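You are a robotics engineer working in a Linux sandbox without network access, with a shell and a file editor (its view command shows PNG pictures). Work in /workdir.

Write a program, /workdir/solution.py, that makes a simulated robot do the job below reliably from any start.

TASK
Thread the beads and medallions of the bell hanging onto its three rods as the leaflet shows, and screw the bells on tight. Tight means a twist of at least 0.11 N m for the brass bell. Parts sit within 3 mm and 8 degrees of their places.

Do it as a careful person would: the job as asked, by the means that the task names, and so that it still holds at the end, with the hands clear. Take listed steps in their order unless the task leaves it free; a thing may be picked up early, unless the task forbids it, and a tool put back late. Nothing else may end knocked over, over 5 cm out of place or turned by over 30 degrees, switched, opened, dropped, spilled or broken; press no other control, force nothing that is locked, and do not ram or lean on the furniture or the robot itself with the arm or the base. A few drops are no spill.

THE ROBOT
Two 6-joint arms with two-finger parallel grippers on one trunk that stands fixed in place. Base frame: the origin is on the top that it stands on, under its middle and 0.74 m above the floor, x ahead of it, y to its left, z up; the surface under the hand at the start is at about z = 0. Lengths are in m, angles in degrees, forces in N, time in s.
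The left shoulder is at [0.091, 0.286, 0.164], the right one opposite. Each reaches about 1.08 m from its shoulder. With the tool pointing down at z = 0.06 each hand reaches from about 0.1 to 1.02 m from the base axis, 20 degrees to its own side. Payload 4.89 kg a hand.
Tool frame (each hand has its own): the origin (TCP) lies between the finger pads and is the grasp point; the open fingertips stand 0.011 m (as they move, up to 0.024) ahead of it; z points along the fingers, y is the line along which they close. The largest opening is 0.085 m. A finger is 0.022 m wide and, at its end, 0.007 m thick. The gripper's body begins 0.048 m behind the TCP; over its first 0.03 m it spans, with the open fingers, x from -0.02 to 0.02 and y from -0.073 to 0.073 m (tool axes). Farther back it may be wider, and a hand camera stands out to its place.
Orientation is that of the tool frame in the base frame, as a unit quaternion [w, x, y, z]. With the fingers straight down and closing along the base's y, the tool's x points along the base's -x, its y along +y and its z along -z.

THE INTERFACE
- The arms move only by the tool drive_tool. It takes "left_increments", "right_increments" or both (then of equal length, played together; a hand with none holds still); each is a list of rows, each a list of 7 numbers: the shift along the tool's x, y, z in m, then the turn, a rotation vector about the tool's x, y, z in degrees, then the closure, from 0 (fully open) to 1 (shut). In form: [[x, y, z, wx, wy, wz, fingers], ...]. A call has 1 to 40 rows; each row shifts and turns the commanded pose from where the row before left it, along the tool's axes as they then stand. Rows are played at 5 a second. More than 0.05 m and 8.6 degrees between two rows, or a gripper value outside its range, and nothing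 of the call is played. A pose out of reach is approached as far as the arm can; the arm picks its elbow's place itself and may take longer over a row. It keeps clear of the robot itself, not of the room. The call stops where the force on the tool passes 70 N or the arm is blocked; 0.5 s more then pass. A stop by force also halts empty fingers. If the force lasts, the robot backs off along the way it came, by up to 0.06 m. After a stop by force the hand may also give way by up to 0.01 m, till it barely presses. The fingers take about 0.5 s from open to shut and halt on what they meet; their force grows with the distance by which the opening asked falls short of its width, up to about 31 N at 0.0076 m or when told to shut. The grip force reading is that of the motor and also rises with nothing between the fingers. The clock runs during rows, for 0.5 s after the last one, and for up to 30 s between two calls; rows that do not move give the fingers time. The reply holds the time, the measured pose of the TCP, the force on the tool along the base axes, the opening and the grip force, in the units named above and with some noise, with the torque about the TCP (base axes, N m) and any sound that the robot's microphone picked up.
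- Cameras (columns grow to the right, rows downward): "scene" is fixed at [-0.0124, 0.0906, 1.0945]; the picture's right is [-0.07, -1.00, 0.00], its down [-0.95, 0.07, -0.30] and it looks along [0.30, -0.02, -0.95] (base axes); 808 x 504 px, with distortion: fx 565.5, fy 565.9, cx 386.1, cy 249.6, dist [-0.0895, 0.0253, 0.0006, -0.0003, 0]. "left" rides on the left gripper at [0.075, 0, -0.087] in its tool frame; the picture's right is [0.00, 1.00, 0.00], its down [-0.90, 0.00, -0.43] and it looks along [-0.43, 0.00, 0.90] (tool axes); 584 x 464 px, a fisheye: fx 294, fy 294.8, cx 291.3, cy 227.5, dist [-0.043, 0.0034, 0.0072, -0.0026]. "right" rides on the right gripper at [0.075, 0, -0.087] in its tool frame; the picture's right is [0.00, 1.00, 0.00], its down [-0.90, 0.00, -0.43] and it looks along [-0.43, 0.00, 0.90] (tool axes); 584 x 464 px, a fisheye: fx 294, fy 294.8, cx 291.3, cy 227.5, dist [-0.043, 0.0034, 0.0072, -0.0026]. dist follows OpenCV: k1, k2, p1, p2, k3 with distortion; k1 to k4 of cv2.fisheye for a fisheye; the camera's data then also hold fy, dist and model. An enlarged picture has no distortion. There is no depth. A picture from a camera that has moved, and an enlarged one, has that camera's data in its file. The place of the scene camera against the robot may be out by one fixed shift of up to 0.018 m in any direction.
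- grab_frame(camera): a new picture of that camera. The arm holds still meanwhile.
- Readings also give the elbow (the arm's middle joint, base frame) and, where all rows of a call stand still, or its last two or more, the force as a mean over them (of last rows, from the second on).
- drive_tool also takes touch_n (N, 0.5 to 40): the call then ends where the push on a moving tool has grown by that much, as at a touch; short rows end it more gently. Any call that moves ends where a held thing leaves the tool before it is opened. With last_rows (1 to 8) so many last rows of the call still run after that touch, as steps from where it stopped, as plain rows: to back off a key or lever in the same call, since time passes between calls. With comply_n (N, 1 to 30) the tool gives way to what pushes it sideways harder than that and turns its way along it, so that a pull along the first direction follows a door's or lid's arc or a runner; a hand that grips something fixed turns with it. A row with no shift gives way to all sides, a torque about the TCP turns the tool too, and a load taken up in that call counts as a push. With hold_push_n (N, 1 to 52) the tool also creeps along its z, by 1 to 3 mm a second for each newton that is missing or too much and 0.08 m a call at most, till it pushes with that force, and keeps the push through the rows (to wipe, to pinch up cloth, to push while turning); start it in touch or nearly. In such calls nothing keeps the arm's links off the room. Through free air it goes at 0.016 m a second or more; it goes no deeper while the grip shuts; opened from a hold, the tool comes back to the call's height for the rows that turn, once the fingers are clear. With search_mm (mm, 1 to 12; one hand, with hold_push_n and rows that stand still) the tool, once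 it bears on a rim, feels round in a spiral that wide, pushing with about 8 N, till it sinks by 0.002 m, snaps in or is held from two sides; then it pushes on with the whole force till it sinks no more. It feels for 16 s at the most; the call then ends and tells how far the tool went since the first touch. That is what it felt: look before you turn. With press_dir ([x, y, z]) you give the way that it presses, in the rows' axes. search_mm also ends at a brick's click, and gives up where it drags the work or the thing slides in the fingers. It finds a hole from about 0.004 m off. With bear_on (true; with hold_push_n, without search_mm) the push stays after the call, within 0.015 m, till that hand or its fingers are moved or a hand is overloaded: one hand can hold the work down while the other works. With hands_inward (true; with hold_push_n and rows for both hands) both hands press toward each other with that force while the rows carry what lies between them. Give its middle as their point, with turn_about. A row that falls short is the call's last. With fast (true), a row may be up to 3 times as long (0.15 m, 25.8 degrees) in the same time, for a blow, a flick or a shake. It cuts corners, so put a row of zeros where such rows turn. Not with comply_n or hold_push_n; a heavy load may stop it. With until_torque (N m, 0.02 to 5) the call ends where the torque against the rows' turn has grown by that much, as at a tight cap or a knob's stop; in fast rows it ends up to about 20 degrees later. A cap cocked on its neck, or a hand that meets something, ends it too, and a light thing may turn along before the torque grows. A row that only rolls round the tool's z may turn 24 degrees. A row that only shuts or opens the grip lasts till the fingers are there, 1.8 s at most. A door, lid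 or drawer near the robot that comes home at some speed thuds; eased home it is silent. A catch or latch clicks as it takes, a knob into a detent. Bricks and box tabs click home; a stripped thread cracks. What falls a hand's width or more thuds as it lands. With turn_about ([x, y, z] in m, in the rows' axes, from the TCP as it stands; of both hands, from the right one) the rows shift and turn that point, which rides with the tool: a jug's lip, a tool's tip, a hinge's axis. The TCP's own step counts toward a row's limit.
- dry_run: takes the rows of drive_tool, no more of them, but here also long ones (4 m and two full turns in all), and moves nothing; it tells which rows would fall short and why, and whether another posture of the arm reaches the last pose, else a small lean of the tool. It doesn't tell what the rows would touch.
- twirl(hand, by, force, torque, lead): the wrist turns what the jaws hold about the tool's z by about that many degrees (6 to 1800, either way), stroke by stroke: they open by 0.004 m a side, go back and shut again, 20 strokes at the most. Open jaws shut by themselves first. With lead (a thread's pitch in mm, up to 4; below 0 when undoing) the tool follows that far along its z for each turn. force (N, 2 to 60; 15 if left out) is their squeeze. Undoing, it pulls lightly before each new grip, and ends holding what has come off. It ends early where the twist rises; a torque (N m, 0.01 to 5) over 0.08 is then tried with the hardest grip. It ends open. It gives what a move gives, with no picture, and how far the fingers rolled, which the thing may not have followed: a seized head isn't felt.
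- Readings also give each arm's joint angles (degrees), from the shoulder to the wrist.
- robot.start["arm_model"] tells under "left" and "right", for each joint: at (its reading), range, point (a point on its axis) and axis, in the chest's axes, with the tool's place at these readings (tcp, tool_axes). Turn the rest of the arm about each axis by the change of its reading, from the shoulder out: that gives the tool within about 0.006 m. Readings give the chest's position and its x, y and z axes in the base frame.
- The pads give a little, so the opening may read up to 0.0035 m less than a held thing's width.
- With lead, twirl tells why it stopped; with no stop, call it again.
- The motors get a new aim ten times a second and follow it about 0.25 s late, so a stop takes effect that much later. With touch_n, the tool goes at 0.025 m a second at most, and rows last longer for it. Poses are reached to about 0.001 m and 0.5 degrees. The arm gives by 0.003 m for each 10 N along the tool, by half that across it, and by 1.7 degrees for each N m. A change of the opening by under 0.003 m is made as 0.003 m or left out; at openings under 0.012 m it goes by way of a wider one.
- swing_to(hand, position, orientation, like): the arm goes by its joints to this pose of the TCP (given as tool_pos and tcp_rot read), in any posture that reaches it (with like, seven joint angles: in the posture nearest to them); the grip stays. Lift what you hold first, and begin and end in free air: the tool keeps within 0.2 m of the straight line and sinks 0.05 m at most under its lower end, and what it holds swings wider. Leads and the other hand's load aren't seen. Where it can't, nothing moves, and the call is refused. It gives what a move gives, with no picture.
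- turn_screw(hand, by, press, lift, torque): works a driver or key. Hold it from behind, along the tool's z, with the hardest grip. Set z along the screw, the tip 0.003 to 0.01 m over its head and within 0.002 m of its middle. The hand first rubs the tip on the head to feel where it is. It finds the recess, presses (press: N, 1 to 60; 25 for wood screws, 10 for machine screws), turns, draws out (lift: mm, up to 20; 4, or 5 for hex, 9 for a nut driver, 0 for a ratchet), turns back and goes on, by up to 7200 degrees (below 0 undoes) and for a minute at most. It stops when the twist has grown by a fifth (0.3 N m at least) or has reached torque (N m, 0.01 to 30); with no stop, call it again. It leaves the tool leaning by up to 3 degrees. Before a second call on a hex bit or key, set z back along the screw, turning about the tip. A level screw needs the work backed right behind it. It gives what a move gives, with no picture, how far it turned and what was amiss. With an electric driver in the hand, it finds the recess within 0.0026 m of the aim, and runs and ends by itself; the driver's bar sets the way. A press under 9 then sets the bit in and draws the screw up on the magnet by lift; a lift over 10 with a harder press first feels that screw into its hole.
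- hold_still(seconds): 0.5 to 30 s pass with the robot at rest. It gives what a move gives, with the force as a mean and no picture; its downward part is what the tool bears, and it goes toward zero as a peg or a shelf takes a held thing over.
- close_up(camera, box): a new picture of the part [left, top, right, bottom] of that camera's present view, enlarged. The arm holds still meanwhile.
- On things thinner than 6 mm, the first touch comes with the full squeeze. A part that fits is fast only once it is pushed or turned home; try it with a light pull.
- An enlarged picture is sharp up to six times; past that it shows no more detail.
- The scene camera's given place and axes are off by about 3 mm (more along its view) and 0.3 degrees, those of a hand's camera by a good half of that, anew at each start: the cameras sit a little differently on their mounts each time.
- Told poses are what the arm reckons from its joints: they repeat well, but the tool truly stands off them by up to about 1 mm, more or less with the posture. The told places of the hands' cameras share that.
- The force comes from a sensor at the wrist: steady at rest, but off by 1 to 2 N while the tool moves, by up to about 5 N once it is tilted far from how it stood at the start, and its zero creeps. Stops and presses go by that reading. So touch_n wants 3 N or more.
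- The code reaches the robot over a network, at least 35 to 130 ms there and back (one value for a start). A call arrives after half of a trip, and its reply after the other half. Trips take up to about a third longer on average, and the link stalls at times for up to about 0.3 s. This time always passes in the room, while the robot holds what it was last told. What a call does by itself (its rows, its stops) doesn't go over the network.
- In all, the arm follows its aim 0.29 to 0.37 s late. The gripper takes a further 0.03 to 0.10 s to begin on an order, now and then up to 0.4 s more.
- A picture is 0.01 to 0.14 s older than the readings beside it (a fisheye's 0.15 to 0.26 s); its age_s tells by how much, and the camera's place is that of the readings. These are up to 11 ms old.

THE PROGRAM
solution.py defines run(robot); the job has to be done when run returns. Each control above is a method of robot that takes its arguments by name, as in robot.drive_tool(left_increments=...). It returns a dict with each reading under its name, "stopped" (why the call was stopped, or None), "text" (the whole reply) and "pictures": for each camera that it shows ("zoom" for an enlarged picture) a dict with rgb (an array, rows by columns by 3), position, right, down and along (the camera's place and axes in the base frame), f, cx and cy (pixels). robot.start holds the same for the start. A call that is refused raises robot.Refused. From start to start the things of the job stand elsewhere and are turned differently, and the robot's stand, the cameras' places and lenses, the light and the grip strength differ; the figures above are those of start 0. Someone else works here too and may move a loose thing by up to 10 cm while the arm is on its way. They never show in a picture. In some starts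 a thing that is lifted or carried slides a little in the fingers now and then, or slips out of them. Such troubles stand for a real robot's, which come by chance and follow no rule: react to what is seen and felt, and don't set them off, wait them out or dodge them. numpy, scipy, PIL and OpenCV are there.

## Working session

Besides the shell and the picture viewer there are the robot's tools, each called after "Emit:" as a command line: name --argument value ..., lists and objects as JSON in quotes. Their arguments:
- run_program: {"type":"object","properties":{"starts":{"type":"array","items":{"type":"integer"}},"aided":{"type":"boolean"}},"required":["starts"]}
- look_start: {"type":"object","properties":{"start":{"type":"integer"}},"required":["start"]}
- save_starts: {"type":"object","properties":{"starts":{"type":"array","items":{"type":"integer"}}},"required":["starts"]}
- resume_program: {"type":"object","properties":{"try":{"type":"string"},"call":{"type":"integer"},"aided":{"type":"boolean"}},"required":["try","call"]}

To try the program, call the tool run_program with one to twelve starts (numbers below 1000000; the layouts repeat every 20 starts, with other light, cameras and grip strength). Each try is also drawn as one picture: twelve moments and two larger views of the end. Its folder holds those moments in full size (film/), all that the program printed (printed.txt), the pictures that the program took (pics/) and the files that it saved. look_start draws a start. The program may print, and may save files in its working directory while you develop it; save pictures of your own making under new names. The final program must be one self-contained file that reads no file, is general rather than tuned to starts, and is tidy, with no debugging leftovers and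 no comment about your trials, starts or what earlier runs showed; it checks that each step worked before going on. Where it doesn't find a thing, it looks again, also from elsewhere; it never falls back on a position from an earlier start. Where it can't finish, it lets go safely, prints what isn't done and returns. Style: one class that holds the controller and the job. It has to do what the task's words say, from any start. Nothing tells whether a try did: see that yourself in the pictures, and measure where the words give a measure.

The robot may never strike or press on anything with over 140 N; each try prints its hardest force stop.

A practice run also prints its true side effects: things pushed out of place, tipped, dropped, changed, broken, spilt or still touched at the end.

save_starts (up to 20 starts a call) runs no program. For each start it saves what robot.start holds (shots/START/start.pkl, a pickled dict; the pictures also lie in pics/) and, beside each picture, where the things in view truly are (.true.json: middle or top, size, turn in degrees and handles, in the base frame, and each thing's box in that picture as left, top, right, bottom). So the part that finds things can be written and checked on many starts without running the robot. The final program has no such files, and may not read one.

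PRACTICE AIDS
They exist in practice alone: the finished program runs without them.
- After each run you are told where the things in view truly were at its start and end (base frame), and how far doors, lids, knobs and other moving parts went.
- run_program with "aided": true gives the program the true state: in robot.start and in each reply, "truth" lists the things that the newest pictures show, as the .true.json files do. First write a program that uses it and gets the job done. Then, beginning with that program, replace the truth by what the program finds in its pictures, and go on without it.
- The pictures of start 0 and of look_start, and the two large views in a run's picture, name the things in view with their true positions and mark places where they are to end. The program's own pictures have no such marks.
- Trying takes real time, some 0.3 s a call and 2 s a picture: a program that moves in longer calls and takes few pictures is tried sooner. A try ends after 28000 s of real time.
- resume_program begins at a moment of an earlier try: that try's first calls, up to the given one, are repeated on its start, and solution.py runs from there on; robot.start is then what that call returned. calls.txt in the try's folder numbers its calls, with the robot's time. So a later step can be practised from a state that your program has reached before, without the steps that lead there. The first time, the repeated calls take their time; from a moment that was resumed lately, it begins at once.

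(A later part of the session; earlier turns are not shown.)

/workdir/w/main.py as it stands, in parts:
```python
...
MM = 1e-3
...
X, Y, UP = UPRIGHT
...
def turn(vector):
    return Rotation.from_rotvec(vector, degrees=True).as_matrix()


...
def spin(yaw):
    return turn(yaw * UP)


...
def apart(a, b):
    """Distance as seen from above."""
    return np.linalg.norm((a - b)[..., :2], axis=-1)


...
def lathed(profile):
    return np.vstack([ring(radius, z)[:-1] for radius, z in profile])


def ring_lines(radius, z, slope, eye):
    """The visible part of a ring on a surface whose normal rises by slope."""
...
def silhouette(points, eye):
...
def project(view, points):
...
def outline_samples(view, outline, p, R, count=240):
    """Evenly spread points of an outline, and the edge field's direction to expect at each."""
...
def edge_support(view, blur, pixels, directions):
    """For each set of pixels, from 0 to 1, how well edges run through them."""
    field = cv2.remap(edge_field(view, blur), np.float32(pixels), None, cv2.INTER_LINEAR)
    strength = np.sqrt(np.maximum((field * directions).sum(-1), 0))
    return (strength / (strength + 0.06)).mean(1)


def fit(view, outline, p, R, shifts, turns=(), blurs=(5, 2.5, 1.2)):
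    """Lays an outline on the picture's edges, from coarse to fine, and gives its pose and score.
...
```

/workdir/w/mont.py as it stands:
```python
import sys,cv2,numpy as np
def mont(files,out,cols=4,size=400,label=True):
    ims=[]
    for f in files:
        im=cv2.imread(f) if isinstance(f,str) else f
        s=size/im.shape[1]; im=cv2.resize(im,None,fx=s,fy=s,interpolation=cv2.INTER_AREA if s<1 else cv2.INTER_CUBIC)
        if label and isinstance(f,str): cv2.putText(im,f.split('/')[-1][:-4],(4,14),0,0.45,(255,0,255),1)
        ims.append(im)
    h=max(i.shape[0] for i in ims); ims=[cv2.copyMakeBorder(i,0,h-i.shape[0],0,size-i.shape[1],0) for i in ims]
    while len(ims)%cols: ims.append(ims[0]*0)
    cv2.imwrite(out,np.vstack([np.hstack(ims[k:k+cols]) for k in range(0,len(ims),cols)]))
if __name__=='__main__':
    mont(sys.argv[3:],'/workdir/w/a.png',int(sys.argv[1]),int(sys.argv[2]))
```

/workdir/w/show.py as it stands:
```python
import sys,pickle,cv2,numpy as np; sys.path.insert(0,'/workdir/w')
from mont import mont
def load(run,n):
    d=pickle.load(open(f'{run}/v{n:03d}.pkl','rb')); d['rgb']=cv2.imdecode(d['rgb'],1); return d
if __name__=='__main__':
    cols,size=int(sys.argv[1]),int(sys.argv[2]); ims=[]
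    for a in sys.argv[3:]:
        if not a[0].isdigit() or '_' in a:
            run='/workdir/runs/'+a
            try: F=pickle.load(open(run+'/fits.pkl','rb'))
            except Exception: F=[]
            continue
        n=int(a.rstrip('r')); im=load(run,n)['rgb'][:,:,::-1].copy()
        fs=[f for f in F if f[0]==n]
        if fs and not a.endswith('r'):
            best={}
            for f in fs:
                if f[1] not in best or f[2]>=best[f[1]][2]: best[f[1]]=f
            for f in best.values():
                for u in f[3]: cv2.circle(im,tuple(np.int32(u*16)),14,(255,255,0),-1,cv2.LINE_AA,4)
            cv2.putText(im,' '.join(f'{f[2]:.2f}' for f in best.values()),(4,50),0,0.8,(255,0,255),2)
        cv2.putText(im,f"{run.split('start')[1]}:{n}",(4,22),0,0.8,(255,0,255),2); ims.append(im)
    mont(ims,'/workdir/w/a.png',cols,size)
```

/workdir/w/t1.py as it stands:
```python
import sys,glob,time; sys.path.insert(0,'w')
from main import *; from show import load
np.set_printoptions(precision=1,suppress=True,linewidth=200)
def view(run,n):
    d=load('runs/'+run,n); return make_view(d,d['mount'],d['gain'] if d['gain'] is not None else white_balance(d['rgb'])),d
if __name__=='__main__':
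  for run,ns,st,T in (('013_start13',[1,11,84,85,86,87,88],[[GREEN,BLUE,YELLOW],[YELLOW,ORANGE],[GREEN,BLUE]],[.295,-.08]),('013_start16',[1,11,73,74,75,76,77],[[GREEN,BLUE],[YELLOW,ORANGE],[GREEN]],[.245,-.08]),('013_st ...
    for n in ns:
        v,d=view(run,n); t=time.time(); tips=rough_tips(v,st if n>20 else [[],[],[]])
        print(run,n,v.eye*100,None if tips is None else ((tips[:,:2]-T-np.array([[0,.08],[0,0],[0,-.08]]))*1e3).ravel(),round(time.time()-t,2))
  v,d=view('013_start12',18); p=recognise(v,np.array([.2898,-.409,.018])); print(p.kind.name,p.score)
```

```bash
cd /workdir; awk '$1>=361 && $1<=376' runs/016_start28/log.txt | cut -c1-230; echo; awk '$1>=148 && $1<=156' runs/016_start20/log.txt | cut -c1-250; echo;  awk '$1>=115 && $1<=119' runs/016_start29/log.txt | cut -c1-250; echo; awk '$1>=500 && $1<=525' runs/016_start29/log.txt | cut -c1-150
```

```text
 361.8 drive_tool l 1 {} [0.3098, -0.2089, 0.2078] J6 57.2 F [0.9, 0.0, 0.9] T [0.01, 0.14, 0.0] gap 0.022  
 361.8 > measure_held []
 362.9 hold_still l 0 {'seconds': 0.5} [0.3098, -0.2089, 0.2077] J6 57.4 F [0.8, -0.3, 0.8] T [0.07, 0.12, 0.01] gap 0.022  
 362.9 close_up pic 81
 362.9   fit 81 barrel_outline [ 0.3103 -0.2077  0.1922] d [ 0.3  1.2 -0.4] rot [-0.2 -0.   0. ] score 0.8
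 362.9       yellow bead share 0.58
 362.9 *** measure_held  -> True [-0.5236  1.2319 15.5346] bore [ 0.0008  0.0027 -1.    ]
 362.9 close_up pic 82
 362.9   fit 82 outline [ 0.2947 -0.1582  0.135 ] d [0.2 1.5 0. ] rot [0. 0. 0.] score 0.74
 362.9 *** hover  -> True 
 362.9 > lower_onto [2,0.094]
 364.7 drive_tool l 2 {} [0.2948, -0.1597, 0.2085] J6 56.1 F [0.5, -1.1, 0.4] T [0.16, 0.06, 0.0] gap 0.022  
 365.7 drive_tool l 1 {} [0.2948, -0.1595, 0.1754] J6 55.6 F [1.0, -0.3, 0.5] T [0.04, 0.14, 0.0] gap 0.022  
 368.3 drive_tool l 9 {'touch_n': 12} [0.2944, -0.1591, 0.131] J6 55.6 F [1.1, -0.5, 2.4] T [0.09, 0.14, -0.02] gap 0.022  
 368.3 *** lower_onto  -> True tip [ 0.2947 -0.1582  0.135 ] F [1.1, -0.5, 2.4] foot 0.1025
 369.7 drive_tool l 2 {} [0.2943, -0.1592, 0.131] J6 55.7 F [0.9, -0.2, 0.7] T [0.03, 0.13, 0.0] gap 0.04  
 371.1 drive_tool l 3 {} [0.2944, -0.1591, 0.2296] J6 55.7 F [0.9, -0.3, 0.0] T [0.03, 0.14, 0.0] gap 0.04  
 372.1 drive_tool l 1 {} [0.2552, -0.1587, 0.2303] J6 58.7 F [1.3, -0.2, 0.5] T [0.04, 0.21, -0.01] gap 0.04  
 373.2 hold_still l 0 {'seconds': 0.5} [0.255, -0.1588, 0.2301] J6 58.7 F [1.1, -0.1, 0.4] T [0.03, 0.18, -0.01] gap 0.04  
 373.2 close_up pic 83
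 373.2 > on_rod [pic83,2,[green bead,blue medallion,yellow bead]]
 373.2   fit 83 barrel_outline [ 0.2946 -0.1577  0.1156] d [-0.1  0.5 -0.4] rot [0. 0. 0.] score 0.79
 373.2       yellow bead share 0.6
 373.2 *** on_rod  -> <yellow bead [ 0.2946 -0.1577  0.1156] z[0. 0. 1.] yaw-269.8 s0.79 c0.60> 
 373.2 *** add [yellow bead,2] -> None 
 373.2 > medallion_skew [2]
 374.5 drive_tool l 1 {} [0.255, -0.1588, 0.2301] J6 58.7 F [1.7, -0.1, 0.6] T [0.02, 0.25, -0.01] gap 0.04  
 375.6 hold_still l 0 {'seconds': 0.5} [0.255, -0.1588, 0.2301] J6 58.7 F [1.5, 0.0, 0.6] T [0.02, 0.23, -0.01] gap 0.04  
 375.6 close_up pic 84
 375.6 > on_rod [pic84,2,[green bead,blue medallion]]
 375.6   fit 84 medallion_outline [ 0.2953 -0.1582  0.0835] d [0.5 0.  2.5] rot [0.  0.  2.8] score 0.34
 375.6       blue medallion share 0.31
 375.6 *** on_rod  -> None 
 375.6 > measure_rods [[[ 0.2943  0.0014  0.135 ] [ 0.2947 -0.0784  0.135 ] [ 0.2947 -0.1582  0.135 ]]]

 148.6 hold_still l 0 {'seconds': 0.5} [0.3097, -0.2105, 0.2075] J6 56.9 F [0.0, 0.1, 1.0] T [-0.03, 0.01, 0.01] gap 0.022  
 148.6 close_up pic 53
 148.6   fit 53 round_outline [ 0.3094 -0.2107  0.1911] d [-0.4 -0.2  1.1] rot [ 0.1 -3.1 -0. ] score 0.65
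 148.6       green bead share 0.51
 148.6 *** measure_held  -> True [ 0.3223 -0.245  16.4341] bore [ 0.0538  0.0008 -0.9986]
 148.6 close_up pic 54
 148.6   fit 54 outline [ 0.2942 -0.1607  0.135 ] d [0. 0. 0.] rot [0. 0. 0.] score 0.77
 148.6 *** hover  -> True 
 148.6 > lower_onto [2,-0.011]
 150.3 drive_tool l 2 {} [0.295, -0.1602, 0.2063] J6 54.8 F [-0.2, -0.2, 0.2] T [0.04, -0.01, -0.01] gap 0.022  
 151.2 drive_tool l 1 {} [0.2953, -0.1605, 0.1734] J6 54.8 F [-0.2, 0.0, 0.5] T [0.0, -0.01, 0.02] gap 0.022  
 152.9 drive_tool l 17 {'touch_n': 12} [0.2963, -0.1603, 0.1612] J6 54.7 F [-0.4, 0.5, 0.0] T [0.08, -0.01, -0.02] gap 0.022 stopped in row 5 (left hand): the force on the tool changed by as much as was asked; the commanded pose now li 
 153.8 drive_tool l 1 {} [0.2955, -0.1604, 0.1816] J6 54.8 F [-0.3, 0.4, 0.1] T [-0.06, -0.02, -0.01] gap 0.022  
 153.8 *** lower_onto  -> False tip [ 0.2942 -0.1607  0.135 ] F [-0.3, 0.4, 0.1] foot 0.1552
 153.8 dry_run False
 153.8 dry_run False
 153.8 dry_run False
 153.8 > hover [2,-0.004]
 155.1 drive_tool l 2 {} [0.2952, -0.1604, 0.2305] J6 54.8 F [-0.3, 0.0, -0.4] T [0.0, -0.01, -0.02] gap 0.022  

 116.0 drive_tool l 7 {} [0.3102, -0.1302, 0.2303] J6 52.5 F [0.5, 0.1, -0.1] T [0.01, 0.09, -0.01] gap 0.0225  
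 116.9 drive_tool l 1 {} [0.3102, -0.1302, 0.2085] J6 52.5 F [1.4, -0.6, 0.5] T [0.1, 0.2, -0.01] gap 0.0225  
 116.9 > measure_held []
 118.0 hold_still l 0 {'seconds': 0.5} [0.3102, -0.1301, 0.2087] J6 52.5 F [1.3, -0.2, 0.5] T [0.05, 0.19, 0.0] gap 0.0225  
 118.0 close_up pic 46
 118.0   fit 46 barrel_outline [ 0.3106 -0.1304  0.1933] d [ 0.6 -0.2 -0.7] rot [-0.3  0.   0. ] score 0.8
 118.0       yellow bead share 0.3
 118.0 *** measure_held  -> False [ 0.1676  0.     14.6978] bore [-0.002 -0.006 -1.   ]
 118.0 *** hover  -> False 
 118.0 dry_run False
 118.0 dry_run False
 118.0 dry_run False
 118.0 > hover [1,0.033]

 502.0 drive_tool r 13 {} [0.2936, 0.0006, 0.1699] J6 -126.4 F [-0.3, 0.1, -0.1] T [-0.01, -0.05, -0.03] gap 0.042  
 504.0 drive_tool r 5 {} [0.2937, 0.0006, 0.17] J6 -126.0 F [0.0, 0.3, 0.8] T [-0.03, 0.0, -0.03] gap 0.03  
 505.1 drive_tool r 13 {'until_torque': 0.07} [0.2937, 0.0008, 0.1699] J6 -107.4 F [-0.5, -0.6, 0.6] T [0.06, -0.03, 0.0] gap 0.03 stopped in row 3 (r
 506.4 drive_tool r 2 {} [0.2937, 0.0008, 0.1699] J6 -107.9 F [-0.4, -0.1, 0.3] T [0.03, -0.04, 0.0] gap 0.0428  
 507.4 drive_tool r 1 {} [0.2937, 0.0008, 0.1698] J6 -126.5 F [-0.2, -0.6, 0.5] T [0.11, -0.01, -0.01] gap 0.0428  
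 507.4 > tighten []
 508.5 hold_still r 0 {'seconds': 0.5} [0.2937, 0.0008, 0.1698] J6 -126.4 F [-0.1, -0.7, 0.6] T [0.11, 0.0, -0.01] gap 0.0428  
 510.8 drive_tool r 5 {} [0.2936, 0.0006, 0.1698] J6 -126.5 F [0.1, -0.6, 0.9] T [0.08, 0.03, -0.02] gap 0.03  
 511.6 drive_tool r 1 {} [0.2936, 0.0007, 0.1697] J6 -118.5 F [-0.3, 0.4, 0.7] T [0.04, -0.07, 0.02] gap 0.03  
 512.5 drive_tool r 1 {} [0.2936, 0.0008, 0.1697] J6 -110.5 F [0.2, 0.9, 0.4] T [-0.03, 0.01, 0.0] gap 0.03  
 513.5 drive_tool r 1 {} [0.2937, 0.0009, 0.1697] J6 -102.5 F [0.0, -0.3, 1.2] T [0.11, -0.03, 0.01] gap 0.03  
 514.4 drive_tool r 1 {} [0.2937, 0.001, 0.1697] J6 -94.4 F [-0.3, -0.3, 0.5] T [0.11, -0.07, 0.01] gap 0.03  
 515.4 drive_tool r 1 {} [0.2937, 0.001, 0.1697] J6 -86.4 F [-0.7, 0.0, 0.8] T [0.05, -0.13, 0.01] gap 0.03  
 516.3 drive_tool r 1 {} [0.2938, 0.0011, 0.1697] J6 -78.5 F [0.3, -0.5, 0.3] T [0.12, 0.03, -0.01] gap 0.03  
 517.2 drive_tool r 1 {} [0.2938, 0.0011, 0.1695] J6 -70.7 F [-0.7, 0.1, 0.7] T [0.05, -0.16, 0.01] gap 0.03  
 518.1 drive_tool r 1 {} [0.2939, 0.0011, 0.1695] J6 -62.3 F [0.3, -0.9, 1.2] T [0.18, 0.01, -0.01] gap 0.03  
 519.0 drive_tool r 1 {} [0.294, 0.0011, 0.1695] J6 -54.3 F [0.0, -0.3, 1.6] T [0.08, -0.06, 0.02] gap 0.03  
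 519.9 drive_tool r 1 {} [0.2943, 0.0011, 0.1696] J6 -46.5 F [1.5, 0.2, 0.6] T [0.0, -0.16, 0.0] gap 0.03  
 520.8 drive_tool r 1 {} [0.294, 0.0011, 0.1696] J6 -38.5 F [0.6, -0.6, 0.6] T [0.08, -0.36, 0.0] gap 0.03  
 521.8 drive_tool r 1 {} [0.2937, 0.0012, 0.1697] J6 -30.1 F [1.9, -0.9, 0.5] T [0.09, -0.13, -0.01] gap 0.03  
 522.6 drive_tool r 1 {} [0.2941, 0.0012, 0.1697] J6 -22.3 F [2.7, -0.5, 0.7] T [0.05, -0.31, 0.01] gap 0.03  
 523.5 drive_tool r 1 {} [0.294, 0.0011, 0.1697] J6 -14.1 F [2.3, -0.5, 1.1] T [0.02, -0.37, 0.02] gap 0.03  
 524.9 drive_tool r 2 {} [0.2941, 0.0011, 0.1696] J6 -14.3 F [0.1, -0.2, 1.2] T [0.05, 0.01, 0.0] gap 0.0428  
 524.9 *** tighten  -> False 
 524.9 *** run_down  -> False 
 524.9 > measure_rods [[[ 0.2941  0.0003  0.135 ] [ 0.2942 -0.0802  0.135 ] [ 0.2942 -0.16    0.135 ]]]
```

```bash
cd /workdir; python3 w/show.py 4 450 016_start28 77r 83r 84 016_start29 46r 016_start20 53 53r 55 57
```

```text
(no output)
```

View /workdir/w/a.png

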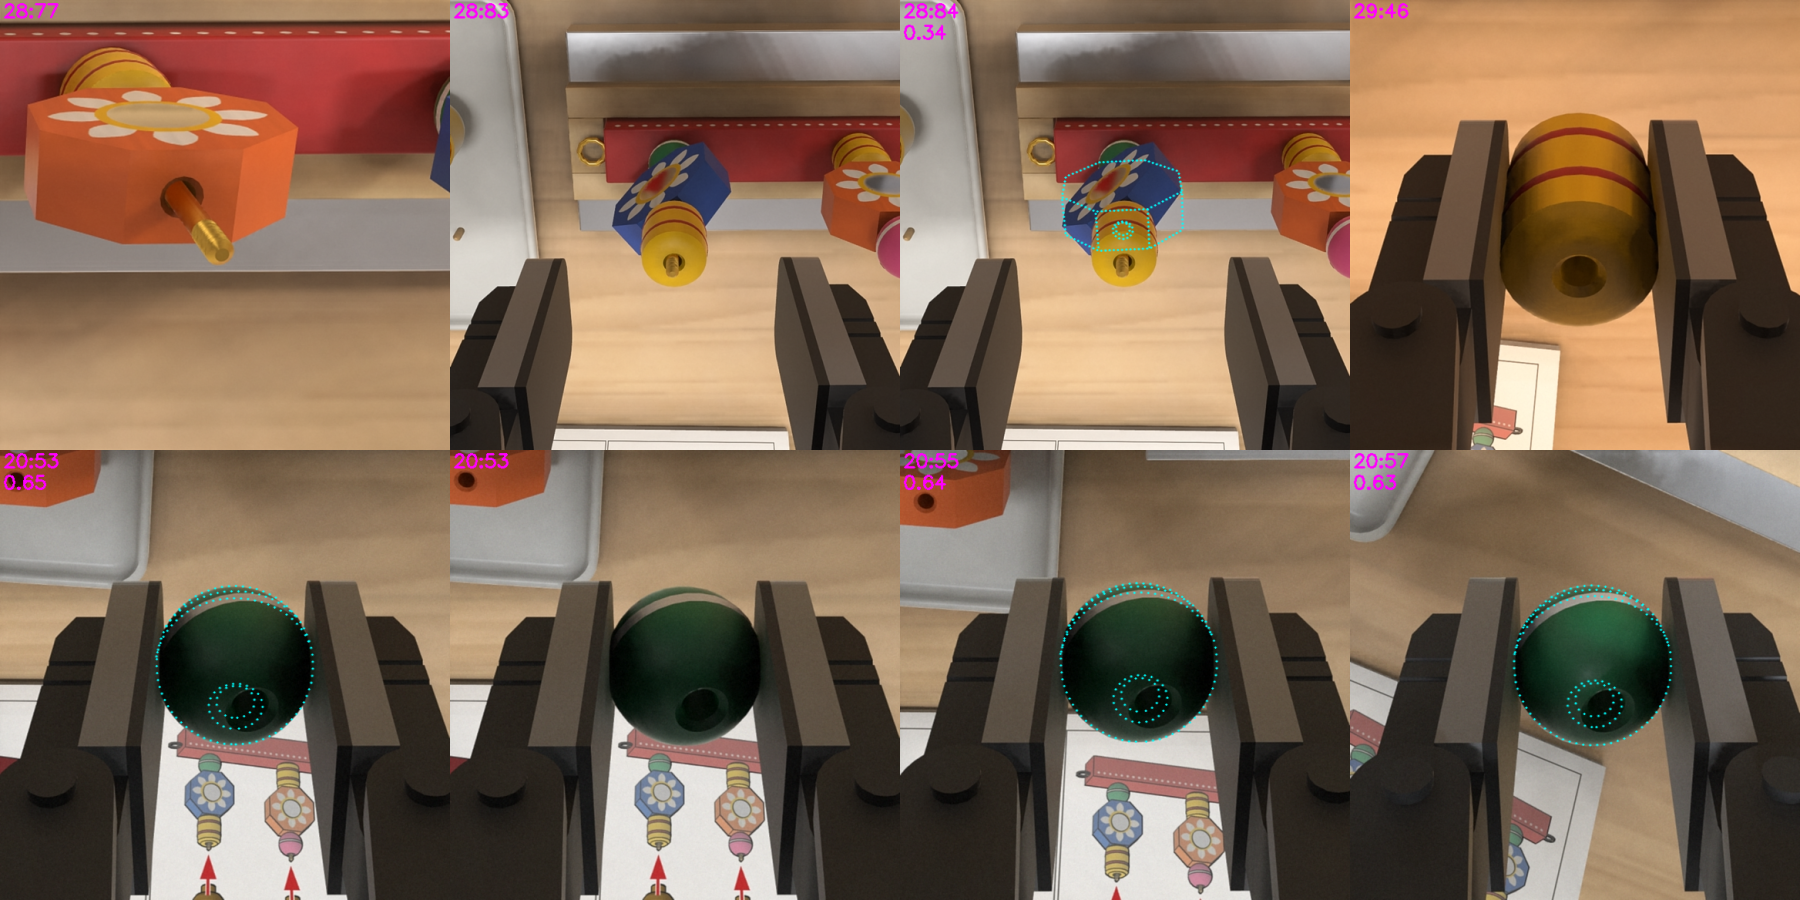

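```bash
cd /workdir; cat > w/t2.py <<'E'
import sys; sys.path.insert(0,'w')
from t1 import *; from mont import mont
ims=[]
for run,n in (('015_start12',105),('015_start2',99),('015_start9',103),('015_start7',102),('015_start1',99),('015_start4',100)):
    v,d=view(run,n)
    T=[t for t in d['truth'] if 'brass' in t['name']]
    T.sort(key=lambda t: np.linalg.norm(project(v,np.array(t['centre']))-np.array(v.rgb.shape[1::-1])/2))
    print(run,n,v.rgb.shape,T[0], v.eye)
    ims.append(v.rgb[:,:,::-1].copy())
mont(ims,'w/a.png',3,600)
E
python3 w/t2.py
```

```text
015_start12 105 (584, 584, 3) {'name': 'brass bell', 'centre': [0.337, -0.009, 0.033], 'size': [0.031, 0.03, 0.036], 'yaw': -53.0, 'tilt': 94, 'foot_top_z': [0.015, 0.051]} [ 0.3 -0.1  0.3]
015_start2 99 (584, 584, 3) {'name': 'brass bell', 'centre': [0.348, -0.242, 0.017], 'size': [0.031, 0.03, 0.036], 'yaw': -169.0, 'tilt': 97, 'foot_top_z': [-0.005, 0.039]} [ 0.3 -0.3  0.2]
015_start9 103 (584, 584, 3) {'name': 'brass bell', 'centre': [0.24, -0.307, 0.02], 'size': [0.031, 0.03, 0.036], 'yaw': 91.0, 'tilt': 85, 'foot_top_z': [-0.002, 0.042]} [ 0.2 -0.3  0.2]
015_start7 102 (584, 584, 3) {'name': 'brass bell', 'centre': [0.371, -0.08, 0.018], 'size': [0.031, 0.03, 0.036], 'yaw': -105.0, 'tilt': 180, 'foot_top_z': [0.0, 0.036]} [ 0.3 -0.1  0.3]
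015_start1 99 (584, 584, 3) {'name': 'brass bell', 'centre': [0.299, -0.418, 0.019], 'size': [0.031, 0.03, 0.036], 'yaw': -148.0, 'tilt': 60, 'foot_top_z': [-0.005, 0.044]} [ 0.2 -0.5  0.2]
015_start4 100 (584, 584, 3) {'name': 'brass bell', 'centre': [0.358, -0.03, 0.019], 'size': [0.031, 0.03, 0.036], 'yaw': -108.0, 'tilt': 108, 'foot_top_z': [-0.004, 0.043]} [ 0.3 -0.   0.3]
```

View /workdir/w/a.png

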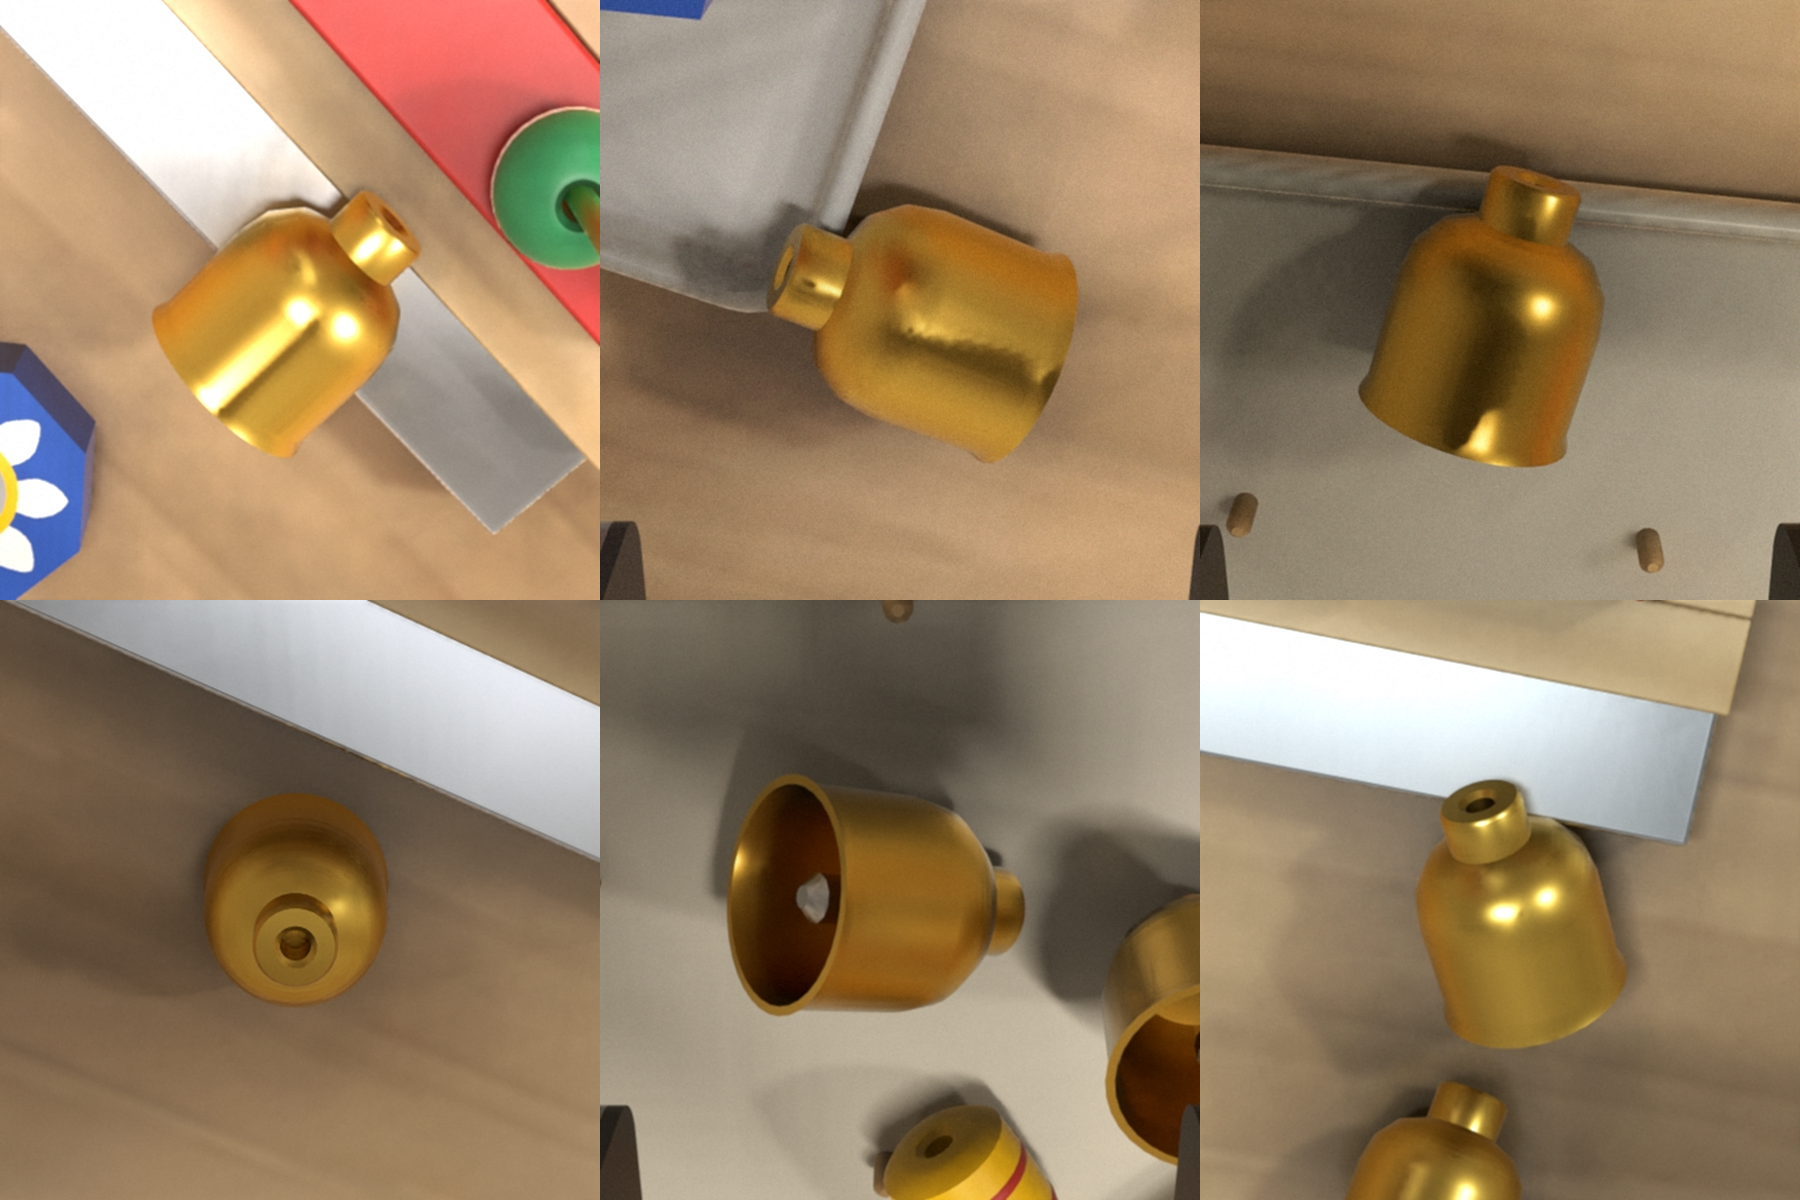

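```bash
cd /workdir; cat > w/t3.py <<'E'
import sys; sys.path.insert(0,'w')
from t1 import *; from mont import mont
import main
from scipy.optimize import minimize
def mk(P):
    rn,zn,r1,z1,r2,z2,r3,z3,r4,z4,rl=P
    def outline(eye):
        cup = silhouette(lathed([(rn,zn),(r1,z1),(r2,z2),(r3,z3),(r4,z4)]), eye)
        cup = cup[cup[:,:,2].min(1)<(z4-.1)*MM]
        neck = silhouette(lathed([(rn,zn),(rn,-18)]), eye)
        def through(lines,z):
            p=lines.mean(1); return apart(p+(eye-p)*((z*MM-p[:,2])/(eye[2]-p[:,2]))[:,None],0)
        neck=neck[(through(neck,-4)>13.6*MM)|(eye[2]<0)]
        rim=[ring_lines(rl,18,0,eye),ring_lines(rl,18,90,eye),ring_lines(14.44,18,90,eye),ring_lines(rn,-18,-90,eye)]
        return np.vstack([cup,neck,*rim])
    return outline
P=np.array([5.7,-11.5,10.5,-9.5,13.4,-5,14.3,0,14.7,15.5,15.6])
data=[]
for run,n in (('015_start12',105),('015_start2',99),('015_start9',103),('015_start1',99),('015_start4',100),('015_start6',101),('015_start12',111),('015_start7',96)):
    v,d=view(run,n)
    T=[t for t in d['truth'] if 'brass' in t['name']]
    T.sort(key=lambda t: np.linalg.norm(project(v,np.array(t['centre']))-np.array(v.rgb.shape[1::-1])/2))
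    c=np.array(T[0]['centre']); o=mk(P)
    f=max((fit(v,o,c,spin(y)@turn(T[0]['tilt']*Y),[2*X,2*Y,0.5*UP],[10*UP,1*spin(y)@Y]) for y in range(0,360,30)),key=lambda f:f.score)
    print(run,n,f.score,(f.p-c)*1e3,f.R[:,2]); data.append([v,f,c])
for t in d['truth']: 
    if 'bead ' in t['name'] or 'tray' in t['name'] or 'bar' in t['name'] or 'leaf' in t['name']: print(t)
for it in range(2):
    def cost(P):
        o=mk(P); s=0
        for v,f,c in data:
            pts,dirs=outline_samples(v,o,f.p,f.R,500); s+=edge_support(v,2.0,project(v,pts@f.R.T+f.p)[None],dirs)[0]
        return -s/len(data)
    r=minimize(cost,P,method='Nelder-Mead',options=dict(initial_simplex=np.vstack([P,P+0.4*np.eye(len(P))]),maxfev=600)); P=r.x; print(np.round(P,2),r.fun)
    for D in data: D[1]=fit(D[0],mk(P),D[1].p,D[1].R,[X,Y,0.3*UP],[2*UP,X,Y])
ims=[]
for v,f,c in data:
    im=v.rgb[:,:,::-1].copy(); pts,_=outline_samples(v,mk(P),f.p,f.R,200)
    for u in project(v,pts@f.R.T+f.p): cv2.circle(im,tuple(np.int32(u*16)),14,(255,255,0),-1,cv2.LINE_AA,4)
    ims.append(im[100:480,100:480]); print(round(f.score,2),(f.p-c)*1e3)
mont(ims,'w/a.png',4,450)
E
time python3 w/t3.py
```

```text
015_start12 105 0.619739178583489 [-0.8 -0.8 -0.1] [ 1.   0.  -0.1]
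015_start2 99 0.572118518632454 [ 0.2 -0.6  0.2] [ 0.1  1.  -0.1]
015_start9 103 0.6220604619709931 [-0.5 -0.2 -0. ] [ 1.  -0.2  0.1]
015_start1 99 0.7293352719106547 [ 0.7 -0.5  0.3] [ 0.4 -0.8  0.5]
015_start4 100 0.6237318438637975 [-0.6  0.2  0.3] [ 0.9  0.4 -0.3]
015_start6 101 0.7313338648195113 [ 0.8 -0.2  0.3] [-0.2 -0.8  0.5]
015_start12 111 0.7139197810924245 [-0.5  0.2 -0.1] [-0.2 -0.8  0.5]
015_start7 96 0.7685830875240562 [-0.6 -1.   0.6] [-0.7 -0.5  0.5]
{'name': 'yellow barrel bead', 'centre': [0.421, -0.205, 0.011], 'size': [0.023, 0.021, 0.026], 'yaw': 175.0, 'tilt': 92, 'foot_top_z': [-0.005, 0.026]}
{'name': 'yellow barrel bead', 'centre': [0.365, -0.202, 0.013], 'size': [0.023, 0.021, 0.026], 'yaw': -54.0, 'tilt': 0, 'foot_top_z': [0.0, 0.026]}
{'name': 'yellow barrel bead', 'centre': [0.346, 0.082, 0.018], 'size': [0.023, 0.021, 0.026], 'yaw': -72.0, 'tilt': 0, 'foot_top_z': [0.005, 0.031]}
{'name': 'bell tray', 'centre': [0.31, -0.405, 0.007], 'size': [0.21, 0.18, 0.014], 'yaw': -102.0, 'tilt': 0, 'foot_top_z': [0.0, 0.014]}
{'name': 'bell hanging leaflet', 'centre': [0.542, -0.429, 0.133], 'size': [0.42, 0.193, 0.265], 'yaw': -90.0, 'tilt': 0, 'foot_top_z': [0.0, 0.265]}
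{'name': 'hanger bar', 'centre': [0.295, -0.13, 0.076], 'size': [0.251, 0.026, 0.118], 'yaw': -90.0, 'tilt': 0, 'foot_top_z': [0.017, 0.135]}
{'name': 'bead bar holder', 'centre': [0.295, -0.13, 0.014], 'size': [0.253, 0.1, 0.027], 'yaw': -90.0, 'tilt': 0, 'foot_top_z': [0.0, 0.027]}
[  6.1 -10.9  10.3  -9.4  13.6  -5.3  14.8  -0.8  14.9  15.5  15.6] -0.7589169243961614
[  6.1 -11.   10.4  -9.4  13.7  -5.3  14.8  -0.4  14.9  15.3  15.6] -0.7647222992626015
0.68 [-0.9 -0.9 -0.2]
0.66 [ 0.1 -0.6  0.2]
0.7 [-0.5 -0.3 -0.1]
0.74 [ 0.4 -0.7  0.4]
0.74 [-0.6  0.4  0.5]
0.76 [ 0.7 -0.2  0.4]
0.74 [-0.2  0.2 -0.1]
0.8 [-0.8 -1.   0.8]
real	0m16.729s
user	0m24.968s
sys	0m0.809s
```

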